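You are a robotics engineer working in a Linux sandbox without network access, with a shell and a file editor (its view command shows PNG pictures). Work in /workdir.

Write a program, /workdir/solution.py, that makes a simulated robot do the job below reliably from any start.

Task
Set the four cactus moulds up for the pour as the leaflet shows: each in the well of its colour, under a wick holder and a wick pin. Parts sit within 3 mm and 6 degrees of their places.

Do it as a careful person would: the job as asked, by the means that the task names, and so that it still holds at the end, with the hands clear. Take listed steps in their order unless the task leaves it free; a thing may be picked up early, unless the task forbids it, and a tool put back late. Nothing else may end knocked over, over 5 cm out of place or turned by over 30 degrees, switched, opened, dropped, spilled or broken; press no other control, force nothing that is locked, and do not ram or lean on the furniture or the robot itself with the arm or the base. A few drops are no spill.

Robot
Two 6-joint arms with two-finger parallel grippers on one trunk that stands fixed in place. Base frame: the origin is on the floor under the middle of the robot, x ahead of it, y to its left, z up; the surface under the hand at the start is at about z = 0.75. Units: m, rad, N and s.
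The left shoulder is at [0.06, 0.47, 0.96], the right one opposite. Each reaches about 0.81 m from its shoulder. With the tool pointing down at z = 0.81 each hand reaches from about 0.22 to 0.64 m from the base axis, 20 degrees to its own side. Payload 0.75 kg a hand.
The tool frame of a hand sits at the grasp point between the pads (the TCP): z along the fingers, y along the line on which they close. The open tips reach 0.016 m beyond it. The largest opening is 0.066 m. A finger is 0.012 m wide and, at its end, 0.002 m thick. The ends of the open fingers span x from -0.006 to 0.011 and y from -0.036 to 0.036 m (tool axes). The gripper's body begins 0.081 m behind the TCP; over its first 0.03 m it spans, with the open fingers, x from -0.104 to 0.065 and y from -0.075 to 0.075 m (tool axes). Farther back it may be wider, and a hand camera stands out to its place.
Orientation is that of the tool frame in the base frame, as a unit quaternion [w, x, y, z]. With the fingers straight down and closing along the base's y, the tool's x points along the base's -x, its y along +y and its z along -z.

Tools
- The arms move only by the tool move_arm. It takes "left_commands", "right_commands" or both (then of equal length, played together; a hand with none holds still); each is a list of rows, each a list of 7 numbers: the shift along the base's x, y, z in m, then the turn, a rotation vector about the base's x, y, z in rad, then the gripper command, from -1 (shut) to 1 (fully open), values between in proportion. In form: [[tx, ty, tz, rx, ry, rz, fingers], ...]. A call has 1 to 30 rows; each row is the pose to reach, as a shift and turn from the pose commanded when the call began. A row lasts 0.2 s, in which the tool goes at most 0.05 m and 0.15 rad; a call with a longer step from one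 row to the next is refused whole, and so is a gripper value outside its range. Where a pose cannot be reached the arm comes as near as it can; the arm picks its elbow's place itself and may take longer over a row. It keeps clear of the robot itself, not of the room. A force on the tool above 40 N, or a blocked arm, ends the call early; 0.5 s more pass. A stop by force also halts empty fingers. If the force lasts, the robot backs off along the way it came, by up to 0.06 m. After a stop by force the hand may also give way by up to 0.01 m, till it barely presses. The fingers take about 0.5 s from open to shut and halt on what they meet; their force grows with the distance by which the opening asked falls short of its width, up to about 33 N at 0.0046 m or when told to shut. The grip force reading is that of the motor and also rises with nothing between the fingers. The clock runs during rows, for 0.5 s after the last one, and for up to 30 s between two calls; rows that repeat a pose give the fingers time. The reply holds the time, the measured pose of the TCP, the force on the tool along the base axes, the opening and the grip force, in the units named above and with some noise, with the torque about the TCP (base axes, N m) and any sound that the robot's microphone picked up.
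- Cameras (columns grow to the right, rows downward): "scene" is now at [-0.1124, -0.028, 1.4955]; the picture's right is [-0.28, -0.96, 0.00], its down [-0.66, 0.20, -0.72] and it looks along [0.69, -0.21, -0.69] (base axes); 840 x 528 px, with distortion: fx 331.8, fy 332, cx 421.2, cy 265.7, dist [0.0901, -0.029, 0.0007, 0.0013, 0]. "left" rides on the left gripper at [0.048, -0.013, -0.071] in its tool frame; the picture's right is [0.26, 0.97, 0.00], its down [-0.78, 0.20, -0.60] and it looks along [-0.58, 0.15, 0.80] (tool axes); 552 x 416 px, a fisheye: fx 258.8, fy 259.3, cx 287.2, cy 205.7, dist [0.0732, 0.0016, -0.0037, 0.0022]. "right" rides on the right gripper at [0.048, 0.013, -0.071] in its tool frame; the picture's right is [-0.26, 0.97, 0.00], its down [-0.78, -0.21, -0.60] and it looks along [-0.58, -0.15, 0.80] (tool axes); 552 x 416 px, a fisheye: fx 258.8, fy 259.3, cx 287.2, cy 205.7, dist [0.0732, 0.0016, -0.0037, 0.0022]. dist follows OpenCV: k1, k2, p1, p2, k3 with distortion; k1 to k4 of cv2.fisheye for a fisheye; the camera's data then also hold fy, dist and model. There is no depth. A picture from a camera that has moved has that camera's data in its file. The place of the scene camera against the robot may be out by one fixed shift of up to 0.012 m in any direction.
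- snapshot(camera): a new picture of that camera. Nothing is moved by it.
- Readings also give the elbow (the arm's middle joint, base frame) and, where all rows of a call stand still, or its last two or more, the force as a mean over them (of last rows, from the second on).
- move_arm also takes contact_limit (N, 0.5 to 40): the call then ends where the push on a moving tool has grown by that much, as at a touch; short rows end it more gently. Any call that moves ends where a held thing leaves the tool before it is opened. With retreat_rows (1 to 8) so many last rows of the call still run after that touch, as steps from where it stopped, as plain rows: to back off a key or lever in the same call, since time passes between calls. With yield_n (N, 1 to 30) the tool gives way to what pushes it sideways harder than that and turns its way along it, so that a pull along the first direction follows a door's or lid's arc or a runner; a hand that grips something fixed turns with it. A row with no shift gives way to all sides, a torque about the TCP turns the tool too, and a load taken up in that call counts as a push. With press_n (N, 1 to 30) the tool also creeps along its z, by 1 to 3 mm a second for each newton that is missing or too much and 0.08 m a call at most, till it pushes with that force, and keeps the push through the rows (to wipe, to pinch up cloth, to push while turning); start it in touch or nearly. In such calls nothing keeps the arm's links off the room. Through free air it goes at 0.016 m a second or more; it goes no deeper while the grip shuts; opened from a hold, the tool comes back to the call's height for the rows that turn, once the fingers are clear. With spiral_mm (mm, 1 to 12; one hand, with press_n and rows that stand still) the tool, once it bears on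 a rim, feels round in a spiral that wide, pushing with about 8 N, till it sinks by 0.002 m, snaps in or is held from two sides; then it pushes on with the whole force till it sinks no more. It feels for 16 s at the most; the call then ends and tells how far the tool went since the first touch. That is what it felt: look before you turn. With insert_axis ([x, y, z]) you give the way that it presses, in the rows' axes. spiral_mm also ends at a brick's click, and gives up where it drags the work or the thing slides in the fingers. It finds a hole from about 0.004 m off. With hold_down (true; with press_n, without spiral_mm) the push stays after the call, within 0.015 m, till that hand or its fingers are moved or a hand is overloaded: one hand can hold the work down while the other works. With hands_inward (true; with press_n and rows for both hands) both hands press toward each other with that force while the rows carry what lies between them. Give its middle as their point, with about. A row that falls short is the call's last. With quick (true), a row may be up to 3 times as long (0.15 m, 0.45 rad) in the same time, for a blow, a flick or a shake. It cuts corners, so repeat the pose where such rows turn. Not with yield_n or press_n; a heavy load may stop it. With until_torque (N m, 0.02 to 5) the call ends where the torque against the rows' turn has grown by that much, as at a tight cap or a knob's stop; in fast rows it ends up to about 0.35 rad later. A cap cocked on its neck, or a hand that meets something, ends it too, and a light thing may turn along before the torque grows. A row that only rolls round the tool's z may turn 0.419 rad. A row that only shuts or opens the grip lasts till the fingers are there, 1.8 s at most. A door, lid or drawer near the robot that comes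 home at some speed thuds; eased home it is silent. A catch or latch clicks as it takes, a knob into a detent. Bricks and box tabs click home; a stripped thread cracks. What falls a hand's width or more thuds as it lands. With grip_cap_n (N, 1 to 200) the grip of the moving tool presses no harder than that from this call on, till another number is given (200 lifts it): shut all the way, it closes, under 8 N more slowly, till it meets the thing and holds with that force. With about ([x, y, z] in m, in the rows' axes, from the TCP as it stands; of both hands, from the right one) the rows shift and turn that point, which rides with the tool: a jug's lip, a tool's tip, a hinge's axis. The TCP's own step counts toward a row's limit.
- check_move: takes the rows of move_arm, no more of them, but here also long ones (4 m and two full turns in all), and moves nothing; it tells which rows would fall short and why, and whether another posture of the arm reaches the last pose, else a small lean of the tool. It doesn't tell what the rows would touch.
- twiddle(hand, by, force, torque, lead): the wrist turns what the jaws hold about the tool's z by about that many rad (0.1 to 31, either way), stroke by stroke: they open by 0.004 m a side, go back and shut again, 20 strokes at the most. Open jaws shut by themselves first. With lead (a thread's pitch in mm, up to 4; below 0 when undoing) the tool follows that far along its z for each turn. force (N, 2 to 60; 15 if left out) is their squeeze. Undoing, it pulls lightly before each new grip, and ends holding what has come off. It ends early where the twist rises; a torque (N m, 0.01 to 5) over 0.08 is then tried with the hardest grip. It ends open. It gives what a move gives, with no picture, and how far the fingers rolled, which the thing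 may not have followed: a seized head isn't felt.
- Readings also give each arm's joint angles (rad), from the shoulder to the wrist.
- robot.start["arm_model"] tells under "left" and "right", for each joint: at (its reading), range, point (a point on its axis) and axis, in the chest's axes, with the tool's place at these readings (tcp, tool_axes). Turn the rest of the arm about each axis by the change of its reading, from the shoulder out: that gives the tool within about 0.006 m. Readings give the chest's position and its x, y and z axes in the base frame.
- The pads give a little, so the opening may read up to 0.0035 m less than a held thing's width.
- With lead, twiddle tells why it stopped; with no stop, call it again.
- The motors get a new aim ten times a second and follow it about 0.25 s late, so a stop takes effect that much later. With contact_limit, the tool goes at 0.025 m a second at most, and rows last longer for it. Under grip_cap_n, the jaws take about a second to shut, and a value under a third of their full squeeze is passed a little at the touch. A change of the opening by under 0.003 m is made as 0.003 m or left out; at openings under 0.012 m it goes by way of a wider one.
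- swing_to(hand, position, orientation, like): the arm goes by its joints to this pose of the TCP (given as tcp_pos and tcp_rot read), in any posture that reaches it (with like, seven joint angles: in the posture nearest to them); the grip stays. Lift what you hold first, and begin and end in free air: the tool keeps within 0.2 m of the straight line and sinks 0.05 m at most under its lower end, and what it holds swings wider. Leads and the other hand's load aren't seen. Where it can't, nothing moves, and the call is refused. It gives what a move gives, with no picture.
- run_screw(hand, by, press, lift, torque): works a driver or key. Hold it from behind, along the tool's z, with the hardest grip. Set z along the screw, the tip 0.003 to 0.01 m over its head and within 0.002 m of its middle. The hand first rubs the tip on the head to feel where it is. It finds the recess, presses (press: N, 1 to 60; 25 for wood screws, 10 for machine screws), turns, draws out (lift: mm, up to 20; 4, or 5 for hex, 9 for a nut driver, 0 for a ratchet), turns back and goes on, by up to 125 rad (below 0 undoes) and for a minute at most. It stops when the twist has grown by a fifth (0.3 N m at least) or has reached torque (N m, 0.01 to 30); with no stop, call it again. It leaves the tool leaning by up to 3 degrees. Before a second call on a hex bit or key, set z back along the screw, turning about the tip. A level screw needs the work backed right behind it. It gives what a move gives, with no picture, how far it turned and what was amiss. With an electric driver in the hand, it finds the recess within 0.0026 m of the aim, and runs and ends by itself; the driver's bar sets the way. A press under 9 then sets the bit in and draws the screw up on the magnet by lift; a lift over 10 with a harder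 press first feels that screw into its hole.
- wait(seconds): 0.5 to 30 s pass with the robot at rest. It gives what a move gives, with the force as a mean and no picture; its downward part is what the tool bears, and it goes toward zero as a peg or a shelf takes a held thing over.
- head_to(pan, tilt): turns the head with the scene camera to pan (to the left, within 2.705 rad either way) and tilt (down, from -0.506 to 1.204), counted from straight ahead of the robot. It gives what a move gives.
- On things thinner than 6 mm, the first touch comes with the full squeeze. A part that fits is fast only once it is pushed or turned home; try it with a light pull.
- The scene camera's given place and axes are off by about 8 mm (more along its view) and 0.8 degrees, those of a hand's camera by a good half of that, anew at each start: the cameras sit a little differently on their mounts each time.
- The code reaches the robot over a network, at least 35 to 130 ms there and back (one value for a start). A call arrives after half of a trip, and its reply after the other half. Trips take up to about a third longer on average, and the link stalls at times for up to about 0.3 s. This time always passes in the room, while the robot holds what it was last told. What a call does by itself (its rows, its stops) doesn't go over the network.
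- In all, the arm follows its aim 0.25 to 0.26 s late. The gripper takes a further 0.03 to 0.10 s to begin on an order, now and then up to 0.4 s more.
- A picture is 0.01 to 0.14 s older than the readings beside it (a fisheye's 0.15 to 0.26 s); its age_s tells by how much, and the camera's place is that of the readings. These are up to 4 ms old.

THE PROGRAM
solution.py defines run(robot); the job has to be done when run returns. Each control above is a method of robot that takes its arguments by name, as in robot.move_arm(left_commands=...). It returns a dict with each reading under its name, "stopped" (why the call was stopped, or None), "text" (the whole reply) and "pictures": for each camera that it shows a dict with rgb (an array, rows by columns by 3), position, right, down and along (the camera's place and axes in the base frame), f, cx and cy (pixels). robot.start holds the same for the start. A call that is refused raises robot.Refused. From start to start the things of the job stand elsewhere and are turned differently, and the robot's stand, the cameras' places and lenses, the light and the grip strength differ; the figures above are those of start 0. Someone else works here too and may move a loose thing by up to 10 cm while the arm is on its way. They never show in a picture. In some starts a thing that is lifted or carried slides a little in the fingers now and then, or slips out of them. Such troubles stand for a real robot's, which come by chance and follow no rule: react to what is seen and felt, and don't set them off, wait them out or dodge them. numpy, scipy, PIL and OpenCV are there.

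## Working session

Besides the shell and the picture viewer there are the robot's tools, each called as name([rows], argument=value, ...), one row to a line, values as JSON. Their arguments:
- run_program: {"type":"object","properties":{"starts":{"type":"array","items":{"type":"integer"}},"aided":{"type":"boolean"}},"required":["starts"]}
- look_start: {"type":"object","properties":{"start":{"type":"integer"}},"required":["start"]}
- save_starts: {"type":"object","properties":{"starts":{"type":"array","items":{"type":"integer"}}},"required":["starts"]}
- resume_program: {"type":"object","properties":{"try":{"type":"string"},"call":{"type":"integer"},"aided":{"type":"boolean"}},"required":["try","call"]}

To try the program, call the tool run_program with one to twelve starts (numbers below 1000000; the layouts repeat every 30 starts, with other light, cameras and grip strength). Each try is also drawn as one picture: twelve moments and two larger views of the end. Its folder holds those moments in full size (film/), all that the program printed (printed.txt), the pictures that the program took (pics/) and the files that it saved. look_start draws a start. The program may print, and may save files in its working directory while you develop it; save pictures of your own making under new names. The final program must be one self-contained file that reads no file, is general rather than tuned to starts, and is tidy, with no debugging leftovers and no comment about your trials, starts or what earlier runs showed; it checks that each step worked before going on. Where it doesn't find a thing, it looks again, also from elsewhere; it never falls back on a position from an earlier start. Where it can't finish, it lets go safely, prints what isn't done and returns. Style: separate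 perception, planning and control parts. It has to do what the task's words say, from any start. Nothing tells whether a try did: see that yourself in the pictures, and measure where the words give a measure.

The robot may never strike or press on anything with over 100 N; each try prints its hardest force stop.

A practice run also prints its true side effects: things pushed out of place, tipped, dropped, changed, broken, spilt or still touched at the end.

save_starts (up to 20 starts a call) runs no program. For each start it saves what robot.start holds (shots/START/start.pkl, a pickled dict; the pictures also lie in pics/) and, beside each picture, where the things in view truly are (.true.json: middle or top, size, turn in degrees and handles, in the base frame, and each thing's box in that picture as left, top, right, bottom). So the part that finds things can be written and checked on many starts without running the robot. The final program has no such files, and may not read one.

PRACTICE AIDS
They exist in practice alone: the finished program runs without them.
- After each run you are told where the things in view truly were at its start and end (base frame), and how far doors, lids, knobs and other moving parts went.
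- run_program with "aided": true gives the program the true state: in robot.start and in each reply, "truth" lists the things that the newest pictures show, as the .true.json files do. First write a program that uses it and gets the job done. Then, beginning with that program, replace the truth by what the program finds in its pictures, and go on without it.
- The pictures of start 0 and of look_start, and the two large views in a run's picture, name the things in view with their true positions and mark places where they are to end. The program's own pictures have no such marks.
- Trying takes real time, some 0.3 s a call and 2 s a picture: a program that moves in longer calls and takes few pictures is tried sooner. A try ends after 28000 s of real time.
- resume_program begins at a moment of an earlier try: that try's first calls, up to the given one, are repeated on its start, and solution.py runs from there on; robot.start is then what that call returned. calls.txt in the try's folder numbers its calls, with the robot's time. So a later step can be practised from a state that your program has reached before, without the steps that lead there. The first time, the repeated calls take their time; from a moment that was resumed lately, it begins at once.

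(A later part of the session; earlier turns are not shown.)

```bash
cd /workdir; cat src/30_*
```

```text
class Relief:
    """The height of everything on and round the board, on a grid."""
    CELL, CORNER, SIZE = 2 * MM, np.array([-0.1, -0.95]), (520, 950)

    def __init__(self, pieces, pits=()):
        grid = np.full(self.SIZE, TABLE, np.float32)
        for corners in sorted(pieces, key=lambda corners: corners[:, 2].max()) + list(pits):
            cells = np.round((corners[:, 1::-1] - self.CORNER[::-1]) / self.CELL * 16).astype(np.int32)
            cv2.fillConvexPoly(grid, cv2.convexHull(cells), float(corners[:, 2].max()), shift=4)
        self.grids = {0: grid}

    def height(self, points, margin=0.0):
        """The greatest height within margin of each point; with a margin below zero, the least."""
        cells = round(margin / self.CELL)
        if cells not in self.grids:
            disc = cv2.getStructuringElement(cv2.MORPH_ELLIPSE, (2 * abs(cells) + 1,) * 2)
            self.grids[cells] = (cv2.dilate if cells > 0 else cv2.erode)(self.grids[0], disc)
        index = np.clip(((points[..., :2] - self.CORNER) / self.CELL + 0.5).astype(np.int32), 0, np.array(self.SIZE) - 1)
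        return self.grids[cells][index[..., 0], index[..., 1]]

    def depth(self, poses, points, margin):
        """How far each pose has to rise for these points, given in its frame, to come clear."""
        placed = np.float32(points) @ np.float32(poses[:, :3, :3]).transpose(0, 2, 1) + np.float32(poses[:, None, :3, 3])
        return (self.height(placed, margin) - placed[..., 2]).max(1)


def pieces_of(bodies):
    return [transform(body.at, piece) for body in bodies for piece in body.shape.pieces]


def flat_grid(frame, half, pitch):
    """Points on a rectangle in the xy plane of a frame."""
    x, y = np.meshgrid(*(np.arange(-h, h + 1e-9, pitch) for h in half))
    return transform(frame, np.stack([x.ravel(), y.ravel(), 0 * x.ravel()], 1))


def rests(shape):
    """The ways in which a shape can come to rest on level ground, the usual one first, each as a list of poses turned about z.

    Each pose has the shape's middle over the origin and its support at z = 0.
    """
    def poses(rotation, count=1, whole=2 * np.pi):
        T = pose(rotation, -rotation @ shape.middle * [1, 1, 0])
        T = shifted(T, -Z * transform(T, shape.points)[:, 2].min())
        return [spin(whole * k / count) @ T for k in range(count)]

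    if isinstance(shape, Holder):
        return [poses(np.eye(3), 36, np.pi)]
    if isinstance(shape, Pin):
        return [poses(turn(Y * np.pi / 2), 24)]
    return [poses(np.eye(3)), poses(turn(Y * np.pi / 2), 12), poses(turn(Y * np.pi))]


def colour_miss(logs, shape):
    """How far these log colours are from the shape's own; brightness counts less than hue."""
    step = logs - log_colour(shape.colour)
    return np.linalg.norm(step - 0.6 * step.mean(-1, keepdims=True), axis=-1)


def outline_support(sight, shape, rest, places, tile):
    """How well (0 to 1) the picture shows the shape, in this rest, at each place."""
    plain = np.eye(3) - 0.5 / 3
    expected = np.array([colour_step(shape.colour, ground) for ground in GROUNDS if ground != shape.colour]) @ plain
    support = np.zeros(len(places))
    tiles = np.unique(np.round(places / tile), axis=0, return_inverse=True)[1].ravel()
    for k in range(tiles.max() + 1):
        here = places[tiles == k]
        rim = outline(transform(rest, shape.points), sight.camera[:3, 3] - here.mean(0), 24, 0)
        probes = rim.point + np.array([-1, 1])[:, None, None] * shape.probe * rim.outward
        logs, shown = log_pixels(sight, here[:, None, None] + probes)
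        inner, outer = np.moveaxis(logs, 1, 0)
        miss = np.linalg.norm(((outer - inner) @ plain)[:, :, None] - expected, axis=3) / np.linalg.norm(expected, axis=1)
        alike = np.clip(2 - colour_miss(inner, shape) / 0.35, 0, 1)
        support[tiles == k] = np.mean(np.maximum(1 - miss.min(2), 0) * alike * shown.all(1), 1)
    return support


def head_support(sight, middles):
    """How well (0 to 1) the picture shows a pin's head at each of these points: a small black spot, maybe with a gleam."""
    rays = unit(middles - sight.camera[:3, 3])
    across = unit(np.cross(rays, X))
    ring = spokes(12)[:, :2] @ np.stack([across, np.cross(rays, across)], 1)
    logs, shown = log_pixels(sight, middles[:, None] + np.array([3, 5.8, 11.5])[:, None, None, None] * MM * ring)
    black = np.clip(2 - colour_miss(logs[:2], Pin) / 0.3, 0, 1)
    brightness = logs.max(3)
    rise = np.clip((brightness[2] - brightness[:2]) / 0.6, 0, 1)
    return np.mean((black * rise).max(0) * shown.all(0), 1)


def shaft_support(sight, middle, axes, others):
    """How much of a pin's shaft, a thin line, the picture shows for each axis through its head, less what it fails to show."""
    across = np.cross(axes, unit(middle - sight.camera[:3, 3]))
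    lengths = np.arange(11, 50, 4) * MM
    stations = middle - axes[:, None] * lengths[:, None]
    logs, shown = log_pixels(sight, stations[:, :, None] + unit(across)[:, None, None] * np.linspace(-3.6, 3.6, 9)[:, None] * MM)
    profile = logs.mean(3)
    ridge = np.abs(profile - np.linspace(profile[..., 0], profile[..., -1], 9, axis=2)).max(2)
    ridge -= np.abs(profile[..., 0] - profile[..., -1]) / 2
    counts = shown.all(2) & ~covered(sight, stations, others) & (np.linalg.norm(across, axis=1)[:, None] * lengths > 10 * MM)
    return np.sum(counts * (np.clip(ridge / 0.2, 0, 1) - 0.4), 1)


def lacks_colour(sight, body, others):
    """Whether the picture shows the place of a body, but not its colour."""
    shape = body.shape
    rim = outline(transform(body.at, shape.points), sight.camera[:3, 3], 24, 0)
    points = rim.point - shape.probe * rim.outward
    logs, shown = log_pixels(sight, points)
    shown &= ~covered(sight, points, others)
    if isinstance(shape, Pin):
        return shown.any() and head_support(sight, transform(body.at, [shape.middle]))[0] < 0.4 * shown.mean()
    return shown.sum() > 3 and np.median(colour_miss(logs[shown], shape)) > 0.75


def likeliest(sight, shape, places, share):
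    """The indices of that share of these places whose pixels have most nearly the shape's colour."""
    logs, shown = log_pixels(sight, places)
    shown = np.flatnonzero(shown)
    return shown[np.argsort(colour_miss(logs[shown], shape))[:max(1, int(share * len(shown)))]]


def best_apart(scores, points, count, apart):
    """The indices of the best scores, no two with their points close together."""
    order, kept = np.argsort(np.negative(scores)), []
    while len(order) and len(kept) < count:
        kept.append(order[0])
        order = order[np.linalg.norm(points[order] - points[order[0]], axis=1) > apart]
    return kept


def rough_rests(sight, shape, way, places, relief):
    """The few poses, of one way of resting, at which the picture looks most like the shape."""
    scores, poses = [], []
    for rest in way:
        feet = transform(rest, shape.points)
        here = places.copy()
        here[:, 2] = relief.height(places[:, None] + feet[feet[:, 2] < 1.5 * MM]).max(1)
        support = outline_support(sight, shape, rest, here, 0.4 * abs(sight.camera[2, 3] - TABLE))
        for k in np.argsort(-support)[:40]:
            if support[k] > 0.25:
                scores.append(support[k])
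                poses.append(shifted(rest, here[k]))
    return [poses[k] for k in best_apart(scores, np.array([transform(at, shape.middle) for at in poses]), 6, 15 * MM)]


def rough_pins(sights, spot, others, bedrock):
    """Likely poses of a pin whose head shows near this spot in the first picture: lying level, or leaning on something."""
    ray = unit(spot - sights[0].camera[:3, 3])
    middles = spot + filled(box_corners((0, 0), 4 * MM, 4 * MM, -60 * MM, 30 * MM), (9, 9, 61)) @ towards(ray).T
    support = sum(head_support(sight, middles) for sight in sights) * (middles[:, 2] > TABLE)
    middle = middles[support >= 0.96 * support.max()].mean(0)
    height, angle = np.linspace(-1, 1, 2500), np.arange(2500) * np.pi * (3 - np.sqrt(5))
    axes = np.stack([np.sqrt(1 - height ** 2) * np.cos(angle), np.sqrt(1 - height ** 2) * np.sin(angle), height], 1)
    axes, relief = np.vstack([spokes(180), axes]), Relief(pieces_of(others))
    shafts = middle - axes[:, None] * np.linspace(12 * MM, Pin.middle[2], 11)[:, None]
    lying = (axes[:, 2] == 0) & (middle[2] < relief.height(middle, 4 * MM) + Pin.WIDTH)
    leaning = np.any(shafts[..., 2] < relief.height(shafts, 2 * MM) + 2 * MM, 1)
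    axes = axes[(lying | leaning) & np.all(shafts[..., 2] > bedrock.height(shafts, -4 * MM) - 2 * MM, 1)]
    support = sum(shaft_support(sight, middle, axes, others) for sight in sights) + 0.5 * axes[:, 2] + 1.5 * (axes[:, 2] == 0)
    return [pose(towards(axes[k]), middle - Pin.middle[2] * axes[k]) for k in best_apart(support, axes, 10, 16 * DEG)]


def rough_stands(sight, shape):
    """The few poses at which a picture from the head looks most like the stand, each the right way round by its rings."""
    def ring_miss(at):
        rings = np.array([np.mean(shape.RING) * spokes(24) + [0, y, shape.TOP] for y in shape.WELL_Y.values()])
        steps = log_pixels(sight, transform(at, rings))[0] - np.array([[log_colour(colour + " ring")] for colour in shape.WELL_Y])
        return steps.std(2).mean()

    places = flat_grid(pose(None, (0.45, 0, BOARD)), (0.25, 0.5), 14 * MM)
    places = places[likeliest(sight, shape, places + Z * shape.TOP, 0.25)]
    angles = np.arange(-90, 90, 5) * DEG
    support = np.array([outline_support(sight, shape, spin(angle), places, 1.0) for angle in angles])
    roughs = [shifted(spin(angles[support[:, k].argmax()]), places[k]) for k in best_apart(support.max(0), places, 6, 30 * MM)]
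    fits = [locate_body(sight.view, sight.camera, Body(shape, rough, spread([1, 1, 3], [14, 14, 8]))) for rough in roughs]
    best = best_apart([one.matched for one in fits], np.array([one.at[:3, 3] for one in fits]), 3, 20 * MM)
    return [min(fits[k].at, fits[k].at @ spin(np.pi), key=ring_miss) for k in best]


def levelled(at, height):
    return shifted(spin(heading(at[:3, 0])), [*at[:2, 3], height])


def level_doubt(at, turns, shifts):
    """A covariance of the pose at, from standard deviations along the base's axes."""
    return reframed(spread(turns, shifts), pose(at[:3, :3].T))


Seat = namedtuple("Seat", "kind colour")
SEATS = ([Seat(Mould, colour) for colour in COLOURS]
         + [Seat(kind, colour) for kind in (Holder, Pin) for colour in COLOURS[::-1]])      # in the leaflet's order


def below(seat):
    """The seats at the same well that have to be filled first."""
    return [other for other in SEATS[:SEATS.index(seat)] if other.colour == seat.colour]


def misfit(shape, at, goal):
    """How far a part at this pose is from the goal pose: sideways at its worst hole or tip, upward, and in tilt."""
    points = np.array([[x, 0, 0] for x, _ in getattr(shape, "HOLES", [(0, 0)])], float)
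    offsets = min((transform(at, points * sign) - transform(goal, points) for sign in (1, -1)), key=np.linalg.norm)
    return np.linalg.norm(offsets[:, :2], axis=1).max(), offsets[:, 2].mean(), angle_between(at[:3, 2], goal[:3, 2])


class Scene:
    """Where the board, the stand and the twelve parts are believed to be.

    A held part has no pose.  A lost one keeps the pose at which it was last seen, if any.
    """
    FLAT = spread([1e-3, 1e-3, 1], [8, 8, 1e-3])        # the doubt of something that stands flat, before it is fitted

    def __init__(self):
        self.board, self.stand = Body(Board(), None), Body(Stand(), None)
        self.parts = [Body(Mould(colour), None) for colour in COLOURS] + [Body(kind(), None) for kind in (Holder, Pin) for _ in COLOURS]
        self.lost = list(self.parts)
        self.seated, self.on_stand = {}, {}             # the part in each filled seat, and its pose on the stand

    def placed(self, but=None, ghosts=False):
        return [body for body in [self.board, self.stand] + self.parts
                if body.at is not None and body is not but and (ghosts or body not in self.lost)]

    def suited(self, seat):
        """The parts that could fill this seat and are in no other."""
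        return [part for part in self.parts if isinstance(part.shape, seat.kind) and part not in self.seated.values()
                and (seat.kind is not Mould or part.shape.colour == seat.colour)]

    def seat_pose(self, seat):
        well = self.stand.at @ pose(None, Y * Stand.WELL_Y[seat.colour])
        if seat.kind is Mould:
            return shifted(well, Z * Stand.WELL_FLOOR)
        if seat.kind is Holder:
            return shifted(well, Z * Stand.POST_TOP)
        holder = self.seated.get(Seat(Holder, seat.colour))
        hole = shifted(well, Z * Stand.POST_TOP) if holder is None else holder.at
        return pose(well[:3, :3], hole[:3, 3] + Z * (Holder.HEIGHT - Pin.SHAFT))

    def accept(self, part):
        """Counts a part as seated if it sits in a free seat of its own; tells whether it does."""
        for seat in SEATS:
            if seat not in self.seated and part in self.suited(seat):
                sideways, upward, tilt = misfit(part.shape, part.at, self.seat_pose(seat))
                if sideways < 2.5 * MM and abs(upward) < 2.2 * MM and tilt < 4.5 * DEG:
                    self.seated[seat], self.on_stand[seat] = part, inverse(self.stand.at) @ part.at
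        return part in self.seated.values()

    def follow_stand(self):
        """Seated parts go where the stand goes."""
        for seat, part in self.seated.items():
            part.at = self.stand.at @ self.on_stand[seat]
            part.doubt = reframed(self.stand.doubt, inverse(self.on_stand[seat])) + spread(0.3, 0.3)

    def jostle(self):
        """Allows for a touch that may have shifted the stand."""
        self.stand.doubt = self.stand.doubt + spread([0, 0, 0.4], [1.2, 1.2, 0])
        self.follow_stand()

    def unseat(self, part):
        self.seated = {seat: other for seat, other in self.seated.items() if other is not part}

    def lose(self, part):
        self.unseat(part)
        if part not in self.lost:
            self.lost.append(part)

    def find_stand(self, view, camera, doubt):
        """Finds the stand and the board in a picture from the head; gives that camera's pose, or None."""
        def board_as_it_was(stand):
            return self.board

        def board_under(stand):
            return Body(self.board.shape, levelled(stand, BOARD) @ pose(None, np.negative(Board.STAND)), self.FLAT)

        def board_near(stand):
            anywhere = Body(self.board.shape, board_under(stand).at, spread([0.5, 0.5, 8], [45, 45, 5]))
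            return Body(self.board.shape, levelled(locate_body(view, camera, anywhere).at, BOARD), self.FLAT)

        stands = rough_stands(Sight(view, camera), self.stand.shape)
        for board in [board_as_it_was] * (self.board.at is not None) + [board_under, board_near]:
            fits = [self.fit_kit(view, camera, doubt, stand, board(stand)) for stand in stands]
            fits = [kit for kit in fits if min(share_matched([one]) for one in kit.bodies[:2]) > 0.45
                    and np.linalg.norm((kit.camera - camera)[:3, 3]) < 35 * MM]
            if fits:
                kit = max(fits, key=lambda kit: sum(one.matched for one in kit.bodies))
                self.put_kit(kit.bodies[0].at, kit.bodies[1].at)
                return kit.camera
        return None

    def fit_kit(self, view, camera, doubt, stand, board):
        """Fits the camera, a level stand near this pose with its seated parts, and this board."""
        def fitted(stand, board):
            seated = [Body(part.shape, stand @ self.on_stand[seat], self.FLAT) for seat, part in self.seated.items()]
            return locate_camera(view, camera, doubt, [Body(self.stand.shape, stand, self.FLAT), board] + seated)

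        kit = fitted(levelled(stand, BOARD), board)
        if board.doubt is None or np.linalg.norm((kit.camera - camera)[:3, 3]) < 10 * MM:
            return kit
        stand, under = (levelled(camera @ inverse(kit.camera) @ one.at, BOARD) for one in kit.bodies[:2])
        return fitted(stand, Body(board.shape, under, self.FLAT))

    def put_kit(self, stand, board):
        """Gives the stand and the board these poses; the parts go along with them."""
        for part in self.parts:
            if part.at is not None:
                part.at = board @ inverse(self.board.at) @ part.at
        self.board.at, self.stand.at, self.stand.doubt = board, stand, spread([1e-3, 1e-3, 0.3], [1, 1, 1e-3])
        self.follow_stand()

    def bedrock(self):
        """The relief of the board and the stand, with their wells and holes, which no part can sink into."""
        kit = self.board, self.stand
        return Relief(pieces_of(kit), [transform(body.at, pit) for body in kit for pit in body.shape.pits])

    def behind_twin(self, sight, kind, points):
        """Which points lie, in this picture, on a known part of this kind."""
        eye = sight.camera[:3, 3]
        return hidden(2 * points - eye, eye, [body for body in self.placed() if isinstance(body.shape, kind)])

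    def open_places(self, sight, shape, relief):
        """Places on and beside the board, in plain view, at which the picture has about the shape's colour."""
        places = flat_grid(self.board.at, np.array(Board.HALF) + [0.02, 0.15], shape.probe)
        places[:, 2] = relief.height(places, 6 * MM)
        places = places[~covered(sight, places + Z * shape.WIDTH / 2, self.placed())]
        return places[likeliest(sight, shape, places + Z * shape.WIDTH / 2, 0.15)]

    def black_spots(self, sight):
        """Points at which the picture may show the head of a lost pin, likeliest first."""
        eye = sight.camera[:3, 3]
        middles = self.open_places(sight, Pin, Relief(pieces_of(self.placed()))) + Z * Pin.WIDTH / 2
        support = head_support(sight, middles)
        best = best_apart(support, unit(middles - eye) * abs(eye[2] - BOARD), 8, 11 * MM)
        return [middles[k] for k in best if support[k] > 0.5 and not self.behind_twin(sight, Pin, middles[[k]])[0]][:3]

    def guesses(self, shape, sights):
        """Lists of bodies that a lost part may be fitted from, a list for each way of resting, the usual ones first.

        Several pictures can tell how it leans; a single one is trusted only with level rests.
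        """
        holes = [transform(self.board.at, hole) - Z * Pin.SHAFT for hole in Board.BLOCK_HOLES] * isinstance(shape, Pin)
        seats = [self.seat_pose(seat) for seat in SEATS if isinstance(shape, seat.kind) and seat not in self.seated
                 and (seat.kind is not Pin or Seat(Holder, seat.colour) in self.seated)]
        usual = [Body(shape, pose(None, hole), spread([1, 1, 0.1], [2, 2, 0.3])) for hole in holes]
        usual += [Body(shape, at, spread([5, 5, 4], [2, 2, 4]) if len(sights) > 1 else spread([1, 1, 2], 1.5)) for at in seats]
        if isinstance(shape, Pin):
            yield usual
            for spot in self.black_spots(sights[0])[:2] if len(sights) > 1 else []:
                yield [Body(shape, rough, reframed(level_doubt(rough, 5 if abs(rough[2, 2]) > 0.01 else [1.5, 1.5, 3], 1.5), pose(None, shape.middle)))
                       for rough in rough_pins(sights, spot, self.placed(), self.bedrock())]
            return
        relief = Relief(pieces_of(self.placed()))
        places = self.open_places(sights[0], shape, relief)
        places = places[~self.behind_twin(sights[0], type(shape), places + Z * shape.WIDTH / 2)]
        turns, shifts = ([9, 9, 9], [4, 4, 5]) if len(sights) > 1 else ([3, 3, 8], [4, 4, 1])
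        for way in rests(shape) if len(places) else []:
            yield usual + [Body(shape, rough, level_doubt(rough, turns, shifts)) for rough in rough_rests(sights[0], shape, way, places, relief)]
            usual = []

    def sightings(self, part, sights):
        """Fits of a lost part that these pictures bear out, likeliest first."""
        shape, known, bedrock, found = part.shape, self.placed(), self.bedrock(), []
        for unusual, guesses in enumerate(self.guesses(shape, sights)):
            for guess in guesses:
                result = locate_in_all(sights, guess, known)
                if (result.matched >= max(0.5 * result.sought, 14 * len(sights))
                        and bedrock.depth(result.at[None], np.vstack(shape.pieces), -4 * MM)[0] < 5 * MM
                        and not all(self.behind_twin(sight, type(shape), transform(result.at, [shape.middle]))[0] for sight in sights)
                        and not any(lacks_colour(sight, Body(shape, result.at), known) for sight in sights)):
                    found.append(((result.score + 0.3 * result.matched) * (0.7 if unusual else 1), result))
            found.sort(key=lambda entry: -entry[0])
            if found and share_matched([found[0][1]]) > 0.75:
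                break
        return [result for _, result in found]

    def hints(self, part, sight):
        """Points at which a lost part is worth a close look, by this picture."""
        if isinstance(part.shape, Pin):
            return self.black_spots(sight)
        return [transform(result.at, part.shape.middle) for result in self.sightings(part, [sight])[:3]]

    def find(self, part, sights):
        """Gives a lost part its pose if these pictures show it; tells whether they do."""
        for result in self.sightings(part, sights)[:1]:
            part.at, part.doubt = result.at, result.doubt + level_doubt(result.at, [0.1, 0.1, 1], [2, 2, 0.1])
            self.lost.remove(part)
            self.settle(part, sights[-1])
        return part not in self.lost

    def settle(self, part, sight):
        """Where a part seems to stand or lie level on what is under it, and the picture allows it, takes it that it does."""
        shape, known, axis = part.shape, self.placed(part), part.at[:3, 2]
        aim = max(Z, -Z, unit(axis * [1, 1, 0]), key=axis.dot)
        R = turn(np.cross(axis, aim)) @ part.at[:3, :3]
        level = pose(R, transform(part.at, shape.middle) - R @ shape.middle)
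        points = transform(level, shape.points)
        feet = points[points[:, 2] < points[:, 2].min() + 0.2 * MM]
        rise = Relief(pieces_of(known)).height(feet).max() - feet[:, 2].min()
        if abs(rise) < 5 * MM and angle_between(axis, aim) < 8 * DEG:
            view, camera, others = sight.view, sight.camera, blockers_in(sight, known)
            resting = Body(shape, shifted(level, Z * rise), level_doubt(level, [0.1, 0.1, 3], [3, 3, 0.1]))
            free, held = fit(view, camera, None, [part], others, None, (1.5,)).bodies[0], fit(view, camera, None, [resting], others).bodies[0]
            if held.matched > 0.85 * free.matched:
                part.at, part.doubt = held.at, held.doubt + level_doubt(level, [0, 0, 1], [2, 2, 0])
```

```bash
cd /workdir; cat src/45_* src/50_*
```

```text
DOWN = np.diag([-1.0, 1.0, -1.0])
HAND = np.vstack([filled(box_corners((-19.5 * MM, 0), 84.5 * MM, 75 * MM, -81 * MM, -81 * MM), (15, 13, 1)),
                  filled(box_corners((-19.5 * MM, 0), 84.5 * MM, 75 * MM, -171 * MM, -81 * MM), (2, 13, 7)),
                  filled(box_corners((48 * MM, 0), 12 * MM, 25 * MM, -85 * MM, -68 * MM), (2, 5, 2))])
TRUNK = [box_corners((0, 0), 0.19, 0.62, TABLE, 0.835)] + [box_corners((0.06, y), 0.11, 0.11, TABLE, 1.0) for y in (-0.47, 0.47)]
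CLUTTER = [box_corners((0.42, 0), 0.275, 0.9, 0, 0.1), box_corners((0.55, 0), 0.2, 0.9, 0, 0.5)]    # behind the board

# spots: where on the part it is pinched, in mm; last_spots: where else, if it is hemmed in; sinks: how far the fingertips
# may pass that spot; grip: force in newtons; entry: height over its seat at which it first meets it; gap: height over its
# seat at which it is let go; play: how well it has to be lined up, before it enters and just after; detour: cost of
# putting it down for another grasp; turning: cost of putting it down turned about its axis
Handling = namedtuple("Handling", "spots last_spots sinks grip entry gap play detour turning")
HANDLING = {
    Mould: Handling(spots=[(0, 0, 30)], last_spots=[], sinks=(9 * MM,), grip=12,
                    entry=14.4 * MM, gap=0.7 * MM, play=(1.2 * MM, 1.2 * MM), detour=1.5, turning=6),
    Holder: Handling(spots=[(0, 0, 2.5), (-12, 0, 2.5)], last_spots=[(x, 0, 2.5) for x in (-25, 25, -45, 45)],
                     sinks=(5.3 * MM, 2.2 * MM), grip=20, entry=11 * MM, gap=2 * MM, play=(0.9 * MM, 3 * MM), detour=3, turning=1.5),
    Pin: Handling(spots=[(0, 0, 52)], last_spots=[(0, 0, z) for z in (27, 17, 7)], sinks=(5.5 * MM,), grip=15,
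                  entry=44 * MM, gap=2 * MM, play=(1.2 * MM, 3 * MM), detour=3, turning=1.5),
}
APPROACH_ROOM, RELEASE_ROOM = 15 * MM, 7 * MM       # how much wider than the part the fingers open
TIGHT_ROOM = 6 * MM                                 # the same, for a part that is hemmed in
CARRY_HEIGHT = TABLE + 0.1                          # of a part's foot, at the most


def room(scene, but=None):
    """The relief of all that a hand has to keep clear of."""
    return Relief(pieces_of(scene.placed(but, ghosts=True)) + TRUNK + [transform(scene.board.at, piece) for piece in CLUTTER])


def lift_needed(relief, tools, width, margin=0.0, load=None):
    """How far each tool pose has to rise for the hand, and what it holds, to be clear by margin."""
    depths = [relief.depth(tools, Fingers(width).skin(), 2 * MM + margin), relief.depth(tools, HAND, 8 * MM + margin) + 5 * MM]
    if load:
        depths.append(relief.depth(tools, np.vstack(pieces_of([load])), 2 * MM + margin))
    return np.max(depths, 0) + margin


def strain(arm, tools, relief, width, rise):
    """How awkward each tool pose is for this arm; infinite where it is not clear, or out of reach even when risen."""
    joints, stretch = arm.calibration.postures(tools)
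    risen = arm.calibration.postures(pose(None, Z * rise) @ tools)[1]
    limits = arm.calibration.kinematics.limits
    possible = np.all((joints > limits[:, 0] + 0.15) & (joints < limits[:, 1] - 0.15), 1) & (np.maximum(stretch, risen) < 0.982)
    possible &= (joints[:, 2] < 2.7) & (np.abs(joints[:, 3]) < 1.7) & (joints[:, 4] > 0.3) & (tools[:, 2, 2] < -0.5)
    if possible.any():
        possible[possible] = lift_needed(relief, tools[possible], width) < 0.5 * MM
    lean = np.arctan2(-tools[:, 2, 0], -tools[:, 2, 2])
    cost = ((lean - 8 * DEG) / (25 * DEG)) ** 2 + (joints[:, 3] / 1.2) ** 2 + (joints[:, 5] / 4) ** 2
    cost += (np.maximum(stretch - 0.88, 0) / 0.08) ** 2 + (np.maximum(0.7 - joints[:, 4], 0) / 0.4) ** 2
    return np.where(possible, cost, np.inf)


def upright(at):
    return at[2, 2] > np.cos(25 * DEG)


def turns(shape, at, closing=Y):
    """Turns about its own axis that a part at this pose may as well be thought to have.

    Those of a lying part bring this direction in it, on which the fingers close, to the level.
    """
    if abs(at[2, 2]) > 0.7 or isinstance(shape, Holder):
        return np.array([spin(2 * np.pi * k / shape.SYMMETRY) for k in range(shape.SYMMETRY)])
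    level = heading(at[2]) + np.pi / 2 - heading(closing)
    return np.array([spin(level), spin(level + np.pi)])


def holds(shape, fallen, tight):
    """Tool poses in the part's frame, the width between the fingers and a cost for each.

    The tool leans about the line on which it closes.  In a tight place it may also take a holder by an end,
    a lying pin by its shaft, and a lying part with one finger higher than the other.
    """
    handling, flat, found = HANDLING[type(shape)], isinstance(shape, Holder), []
    leans = np.arange(-180, 180, 7.5) if fallen else np.array([0, 8, 16, 22, 27, 31, 35, 40])
    spots = handling.spots + (handling.last_spots if tight and (flat or fallen) else [])
    rolls = (0, -22 * DEG, 22 * DEG) if tight and fallen and not flat else (0,)
    for lean, spot, roll, sink in product(leans * DEG, spots, rolls, handling.sinks):
        R, depth, width, possible = turn(Z * roll) @ turn(-Y * lean) @ DOWN, sink, shape.WIDTH, True
        if flat:
            depth = (sink - Fingers.TIP_HALF_WIDTH * abs(np.sin(lean))) / np.cos(lean)
            possible = depth > -1 * MM and abs(lean) < 41 * DEG
        elif isinstance(shape, Pin):
            on_shaft = spot[2] * MM < Pin.SHAFT
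            width = 6 * MM if on_shaft else width
            depth = sink - 2.5 * MM * abs(np.sin(2 * lean)) - (width + TIGHT_ROOM) / 2 * abs(np.sin(roll))
            possible = depth > 1 * MM and (abs(np.cos(lean)) < 0.55 or not on_shaft)
        if possible:
            found.append((pose(R, np.array(spot) * MM - R @ (Fingers.TIP - Z * depth)), width,
                          0.7 * (handling.sinks.index(sink) + spots.index(spot) + 2 * bool(roll))))
    return [np.array(column) for column in zip(*found)]


def free_places(scene, shape, relief, ways):
    """Poses on the board, well clear of other things, at which a part can be put down for a while."""
    spots = flat_grid(scene.board.at, np.array(Board.HALF) - 50 * MM, 32 * MM)
    places = np.array([shifted(rest, spot) for way in ways for rest in way[::max(1, len(way) // 8)] for spot in spots]).reshape(-1, 4, 4)
    points = np.vstack(shape.pieces)
    clear = relief.depth(places, points, 22 * MM) < 1 * MM
    inside = np.abs(transform(inverse(scene.board.at), points @ places[:, :3, :3].transpose(0, 2, 1) + places[:, None, :3, 3]))
    return places[clear & np.all(inside[..., :2] < np.array(Board.HALF) - 15 * MM, (1, 2))]


# grasp: the tool's pose in the part's frame; width: of the part there; opening: of the fingers as they come to it;
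# stop: where to put the part down for another grasp, or None
Leg = namedtuple("Leg", "arm grasp width opening stop")


def plan_leg(scene, arms, part, goal, tight=False):
    """The first leg of the easiest way to bring a part to the goal pose, or None."""
    shape, relief, fallen = part.shape, room(scene, part), not upright(part.at)
    handling, (grasps, widths, grasp_costs) = HANDLING[type(shape)], holds(shape, fallen, tight)
    spare, keeps_turn = TIGHT_ROOM if tight else APPROACH_ROOM, isinstance(shape, Mould) and not (fallen or tight)
    if keeps_turn:      # its turns count as so many holds, and a hold lasts for the whole leg
        grasps = (turns(shape, goal)[:, None] @ grasps).reshape(-1, 4, 4)
        widths, grasp_costs = np.resize(widths, len(grasps)), np.resize(grasp_costs, len(grasps))

    def rated(at, spare):
        """The strain of each arm, turn and hold for a part at this pose, with the fingers so much wider than it."""
        options = turns(shape, at)[:1 if keeps_turn else None]
        costs = np.empty((len(arms), len(options), len(grasps)))
        for (k, arm), width in product(enumerate(arms), set(widths)):
            tools = (at @ options[:, None] @ grasps[widths == width]).reshape(-1, 4, 4)
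            costs[k][:, widths == width] = strain(arm, tools, relief, width + spare, CARRY_HEIGHT - at[2, 3]).reshape(len(options), -1)
        return costs + grasp_costs

    first = rated(part.at, spare)
    stops, setting = [None], [rated(shifted(goal, Z * handling.gap), RELEASE_ROOM)]
    taking, detours = [np.full_like(setting[0], np.inf)], [0]
    if np.isfinite(first.min()) and (first.min(1) + setting[0].min(1)).min() > 3 + handling.detour:
        for stop in free_places(scene, shape, relief, [way for way in rests(shape)[:2] if fallen or upright(way[0])]):
            stops.append(stop)
            taking.append(rated(stop, APPROACH_ROOM))
            setting.append(rated(shifted(stop, Z * 4 * MM), APPROACH_ROOM) if isinstance(shape, Holder) else taking[-1])
            detours.append(handling.detour + sum(np.linalg.norm(stop[:3, 3] - end[:3, 3]) for end in (part.at, goal)))
    take, put = (np.array([costs.min(1) for costs in table]) for table in (taking, setting))
    between = np.array([(costs + put).min((1, 2)) for costs in take]) + detours
    onward = np.r_[0, between[1:, 0]]
    onward = np.minimum(onward, (between + onward).min(1))
    total = (first.min(1) + put).min((1, 2)) + detours + onward
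    if not np.isfinite(total.min()):
        return None if tight else plan_leg(scene, arms, part, goal, True)
    last = setting[total.argmin()]
    turned = last.min(1, keepdims=True) + handling.turning
    costs = first + (np.minimum(last, turned) if last.shape == first.shape else turned)
    arm, option, hold = np.unravel_index(costs.argmin(), costs.shape)
    return Leg(arms[arm], turns(shape, part.at)[option] @ grasps[hold], widths[hold], widths[hold] + spare, stops[total.argmin()])


def plan_placing(scene, arm, places, entry):
    """The place, the turn of the held part there and the gap to let it go at that suit the hold the arm has; or None."""
    shape, relief, handling = arm.load.shape, room(scene), HANDLING[type(arm.load.shape)]
    highest = min(entry - 3.5 * MM, 10 * MM) if entry else 14 * MM
    options = [(at, option, gap) for at in places for option in turns(shape, at, arm.load.at[1])
               for gap in np.arange(handling.gap, highest, 1.5 * MM)]
    if not options:
        return None
    tools = np.array([shifted(at @ option, Z * (gap + 0.5 * MM)) for at, option, gap in options]) @ inverse(arm.load.at)
    costs = strain(arm, tools, relief, shape.WIDTH + RELEASE_ROOM, CARRY_HEIGHT - places[0][2, 3])
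    costs += [handling.turning * (option[0, 0] < 0.999) + gap / MM for _, option, gap in options]
    return options[costs.argmin()] if np.isfinite(costs).any() else None


def plan_view(scene, arm, point, distance, unlike=()):
    """A tool pose from which the hand's camera sees this point well, but not as from these other places; and its strain."""
    mount = arm.calibration.mount[:3, 3]
    aim = mount + distance * unit(np.array([-0.25, 0, 1]))
    rotations = [turn(Z * angle * DEG) @ turn(-Y * lean * DEG) @ DOWN for angle in range(-90, 91, 15) for lean in range(-24, 50, 8)]
    tools = np.array([pose(R, point - R @ aim) for R in rotations])
    costs = strain(arm, pose(None, -Z * 0.04) @ tools, room(scene), Fingers.WIDEST, 0.09)
    eyes = tools[:, :3, :3] @ mount + tools[:, :3, 3]
    if not hidden(point[None], point + Z, scene.placed())[0]:
        costs += 5 * hidden(eyes, point, scene.placed())
    for other in unlike:
        costs += (np.maximum(32 * DEG - np.arccos(np.clip(unit(eyes - point) @ unit(other - point), -1, 1)), 0) / (6 * DEG)) ** 2
    return tools[costs.argmin()], costs.min()


def within_reach(arm, tool):
    """This tool pose, drawn level towards the shoulder as far as the arm needs."""
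    kinematics = arm.calibration.kinematics
    inward = unit((kinematics.shoulder - transform(tool, kinematics.wrist)) * [1, 1, 0])
    tools = np.array([shifted(tool, inward * way) for way in np.arange(0, 0.1, 2 * MM)])
    return tools[np.argmax(arm.calibration.postures(tools)[1] < 0.985)]


def clearance(scene, arm, joints):
    """The margin to keep on the way to this posture; wider while the arm is little known or something is lost."""
    return 14 * MM + 1.5 * np.sqrt(np.linalg.eigvalsh(arm.calibration.tool_doubt(joints)[3:, 3:])[-1]) + 30 * MM * bool(scene.lost)


def plan_rise(scene, arm, least):
    """The pose straight above the tool at which it is clear of everything, and at least so much higher."""
    lift = lift_needed(room(scene), arm.tool[None], arm.width, clearance(scene, arm, arm.joints), arm.load)[0]
    return within_reach(arm, shifted(arm.tool, Z * max(lift, least)))


def plan_route(scene, arm, goal):
    """Three runs of tool poses to the goal: straight up, across over everything, and straight down."""
    calibration, start = arm.calibration, arm.tool
    end = calibration.postures(goal[None])[0][0]
    shares = np.linspace(0, 1, 41)
    tools = np.array([pose(calibration.tool(arm.joints + share * (end - arm.joints))[:3, :3],
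                           start[:3, 3] + share * (goal - start)[:3, 3]) for share in shares])
    lift = lift_needed(room(scene), tools, arm.width, clearance(scene, arm, end), arm.load)
    height = np.max(tools[:, 2, 3] + lift, where=lift > 0, initial=0)
    tools[:, 2, 3] = np.linspace(max(start[2, 3], height), max(goal[2, 3], height), len(tools))
    tools = [within_reach(arm, tool) for tool in tools]
    return tools[:1], tools, [within_reach(arm, goal)]


# ============================================================================= control

class Mishap(Exception):
    """A step didn't go as it should."""


class Load(Body):
    """A held part, at its pose in the tool frame.  bias takes that pose to the one at which it fits a picture best."""

    def __init__(self, part, at, width):
        shape = part.shape
        if isinstance(shape, Mould):
            shape = shape.squeezed(at[1, :3], width + 2.1 * MM)        # the pads give a little
        elif isinstance(shape, Pin):
            shape = Pin(held=True)
        super().__init__(shape, at, spread(0.7, 0.7) if isinstance(shape, Pin) else spread([1.5, 1.5, 4], 1.5))
        self.part, self.origin, self.width, self.bias, self.tries = part, part.at, width, np.eye(4), 0


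class Softness:
    """How far an arm's joints come to rest from their commands.

    Each joint sags under the arm's weight and stops short by its friction, against the way it last went.
    A Kalman filter corrects both from where each free move ends.
    """
    SAG = np.array([[0, 0, 0], [21, 9, 1], [0, 7, 2], [0, 0, 0], [0, 0, 6], [0, 0, 0]]) * 1e-3     # per lever
    FRICTION, FRICTION_PER_SAG = np.array([2.7, 4, 4, 3, 3, 3.5]) * 1e-3, 0.45
    DOUBT = np.array([1, 4, 3, 2, 2, 1, 0.7, 2, 2, 1, 1.5, 1.5]) * 1e-3
    SCATTER = spread(0.2, 0.6)

    def __init__(self, kinematics):
        self.kinematics = kinematics
        self.way = np.zeros(6)
        self.correction, self.doubt = np.zeros(12), np.diag(self.DOUBT ** 2)

    def moved(self, change):
        self.way += (np.sign(change) - self.way) * (1 - np.exp(-np.abs(change) / 3e-3))
        self.doubt += np.diag(self.DOUBT ** 2) * np.linalg.norm(change[:3]) * np.repeat([0.5, 0.2], 6)

    def command(self, joints):
        """The command that brings the arm to rest at these joints."""
        sag = self.SAG @ self.kinematics.levers(joints)
        friction = self.FRICTION + self.FRICTION_PER_SAG * np.abs(sag) + self.correction[6:]
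        return joints - sag - self.correction[:6] + friction * self.way

    def learn(self, asked, reached):
        slope = np.hstack([np.eye(6), -np.diag(self.way)])
        to_joints = np.linalg.pinv(self.kinematics.forward(reached)[1], 1e-3)
        noise = to_joints @ self.SCATTER @ to_joints.T + np.diag((0.7e-3 + self.FRICTION * (1 - self.way ** 2)) ** 2)
        self.doubt += np.diag(self.DOUBT ** 2) * 0.01
        gain = self.doubt @ slope.T @ np.linalg.inv(slope @ self.doubt @ slope.T + noise)
        self.correction += gain @ np.clip(reached - asked, -0.03, 0.03)
        self.doubt -= gain @ slope @ self.doubt


class Arm:
    """Drives one soft arm so that its tool truly comes to the pose asked."""
    ROW = {False: (25 * MM, 0.08), True: (4 * MM, 0.03)}    # the longest row of a brisk and of a gentle move
    EMPTY = 0.6 * MM                                        # shut fingers that read less hold nothing

    def __init__(self, robot, side):
        self.robot, self.side = robot, side
        start = robot.start
        self.kinematics = Kinematics(start["arm_model"][side], pose(np.array(start["chest axes"]).T, start["chest position"]))
        self.aim = self.read_pose(start)
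        self.calibration = Calibration(self.kinematics, inverse(self.aim) @ View(start["pictures"][side]).read)
        self.softness = Softness(self.kinematics)
        self.joints, self.fingers, self.load = self.kinematics.home, 1.0, None
        self.take(start)

    @property
    def tool(self):
        return self.calibration.tool(self.joints)

    @property
    def dropped(self):
        return self.load is not None and self.width < max(self.load.width - 8 * MM, self.EMPTY)

    def read_pose(self, reply):
        w, x, y, z = reply[self.side + "_tcp_rot"]
        return pose(Rotation.from_quat([x, y, z, w]).as_matrix(), reply[self.side + "_tcp_pos"])

    def take(self, reply):
        rough = np.array(reply[self.side + "_joint angles"])[Kinematics.USED]
        joints = self.kinematics.solve(self.read_pose(reply), rough)
        joints = rough if joints is None else joints
        self.calibration.moved(joints - self.joints)
        self.joints, self.width = joints, reply[self.side + "_gripper_width"]

    def send(self, aims, **options):
        """Plays commanded poses, a row each."""
        for first in range(0, len(aims), 30):
            some = aims[first:first + 30]
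            rows = [[*(T - self.aim)[:3, 3], *turn_vector(T[:3, :3] @ self.aim[:3, :3].T), self.fingers] for T in some]
            reply = self.robot.move_arm(**{self.side + "_commands": np.array(rows).tolist()}, **options)
            self.take(reply)
            self.aim = some[-1]
            if reply["stopped"]:
                self.aim = self.read_pose(reply)
                self.take(self.robot.wait(seconds=1.5))         # time for fingers that have lost their part to shut
                raise Mishap(f"the {self.side} arm stopped: {reply['stopped']}")
            if self.dropped:
                raise Mishap(f"the {self.side} hand has lost its part")

    def follow(self, tools, gently=False, free=True):
        """Takes the tool through these true poses.  free: it is not expected to touch anything."""
        tools = [self.tool] + list(tools)
        changes = np.array([change_between(A, B) for A, B in zip(tools, tools[1:])])
        step, angle = self.ROW[gently]
        lengths = np.maximum(np.linalg.norm(changes[:, 3:], axis=1) / step, np.linalg.norm(changes[:, :3], axis=1) / angle) + 1e-6
        ends = np.cumsum(lengths)
        count = int(1.25 * ends[-1]) + 2
        joints, aims = self.joints, []
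        for share in np.arange(1, count + 1) / count:
            done = ends[-1] * (share - 0.6 * np.sin(2 * np.pi * share) / (2 * np.pi))
            k = min(np.searchsorted(ends, done), len(ends) - 1)
            before, joints = joints, self.calibration.joints(nudged(tools[k], changes[k] * (1 + (done - ends[k]) / lengths[k])), joints)
            if joints is None:
                raise Mishap(f"a pose is out of the {self.side} arm's reach")
            self.softness.moved(joints - before)
            aims.append(self.kinematics.forward(self.softness.command(joints))[0])
        self.send(self.evened(aims) + aims[-1:] * 2, **({"contact_limit": 30} if gently else {}))
        if free:
            self.softness.learn(joints, self.joints)

    def evened(self, aims):
        """These commanded poses, with more put in where a step would be too long for a row."""
        rows = []
        for A, B in zip([self.aim] + aims, aims):
            change = change_between(A, B)
            count = int(max(np.linalg.norm(change[3:]) / 0.045, np.linalg.norm(change[:3]) / 0.135)) + 1
            rows += [nudged(A, change * (k + 1) / count) for k in range(count)]
        return rows

    def move(self, tool, gently=False, free=True):
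        self.follow([tool], gently, free)

    def open(self, width):
        self.fingers = float(np.clip(2 * width / Fingers.WIDEST - 1, -1, 1))
        self.send([self.aim] * 3)

    def shut(self, force):
        self.fingers = -1.0
        self.send([self.aim] * 6, grip_cap_n=force)

    def swing(self, aim):
        """Swings through free air to a pose as the robot reads it; this also makes the commanded pose known."""
        x, y, z, w = Rotation.from_matrix(aim[:3, :3]).as_quat()
        like = np.insert(self.kinematics.postures(aim[None])[0][0], 2, 0)
        reply = self.robot.swing_to(hand=self.side, position=aim[:3, 3].tolist(), orientation=[w, x, y, z], like=like.tolist())
        self.take(reply)
        self.aim = self.read_pose(reply) if reply["stopped"] else aim
```

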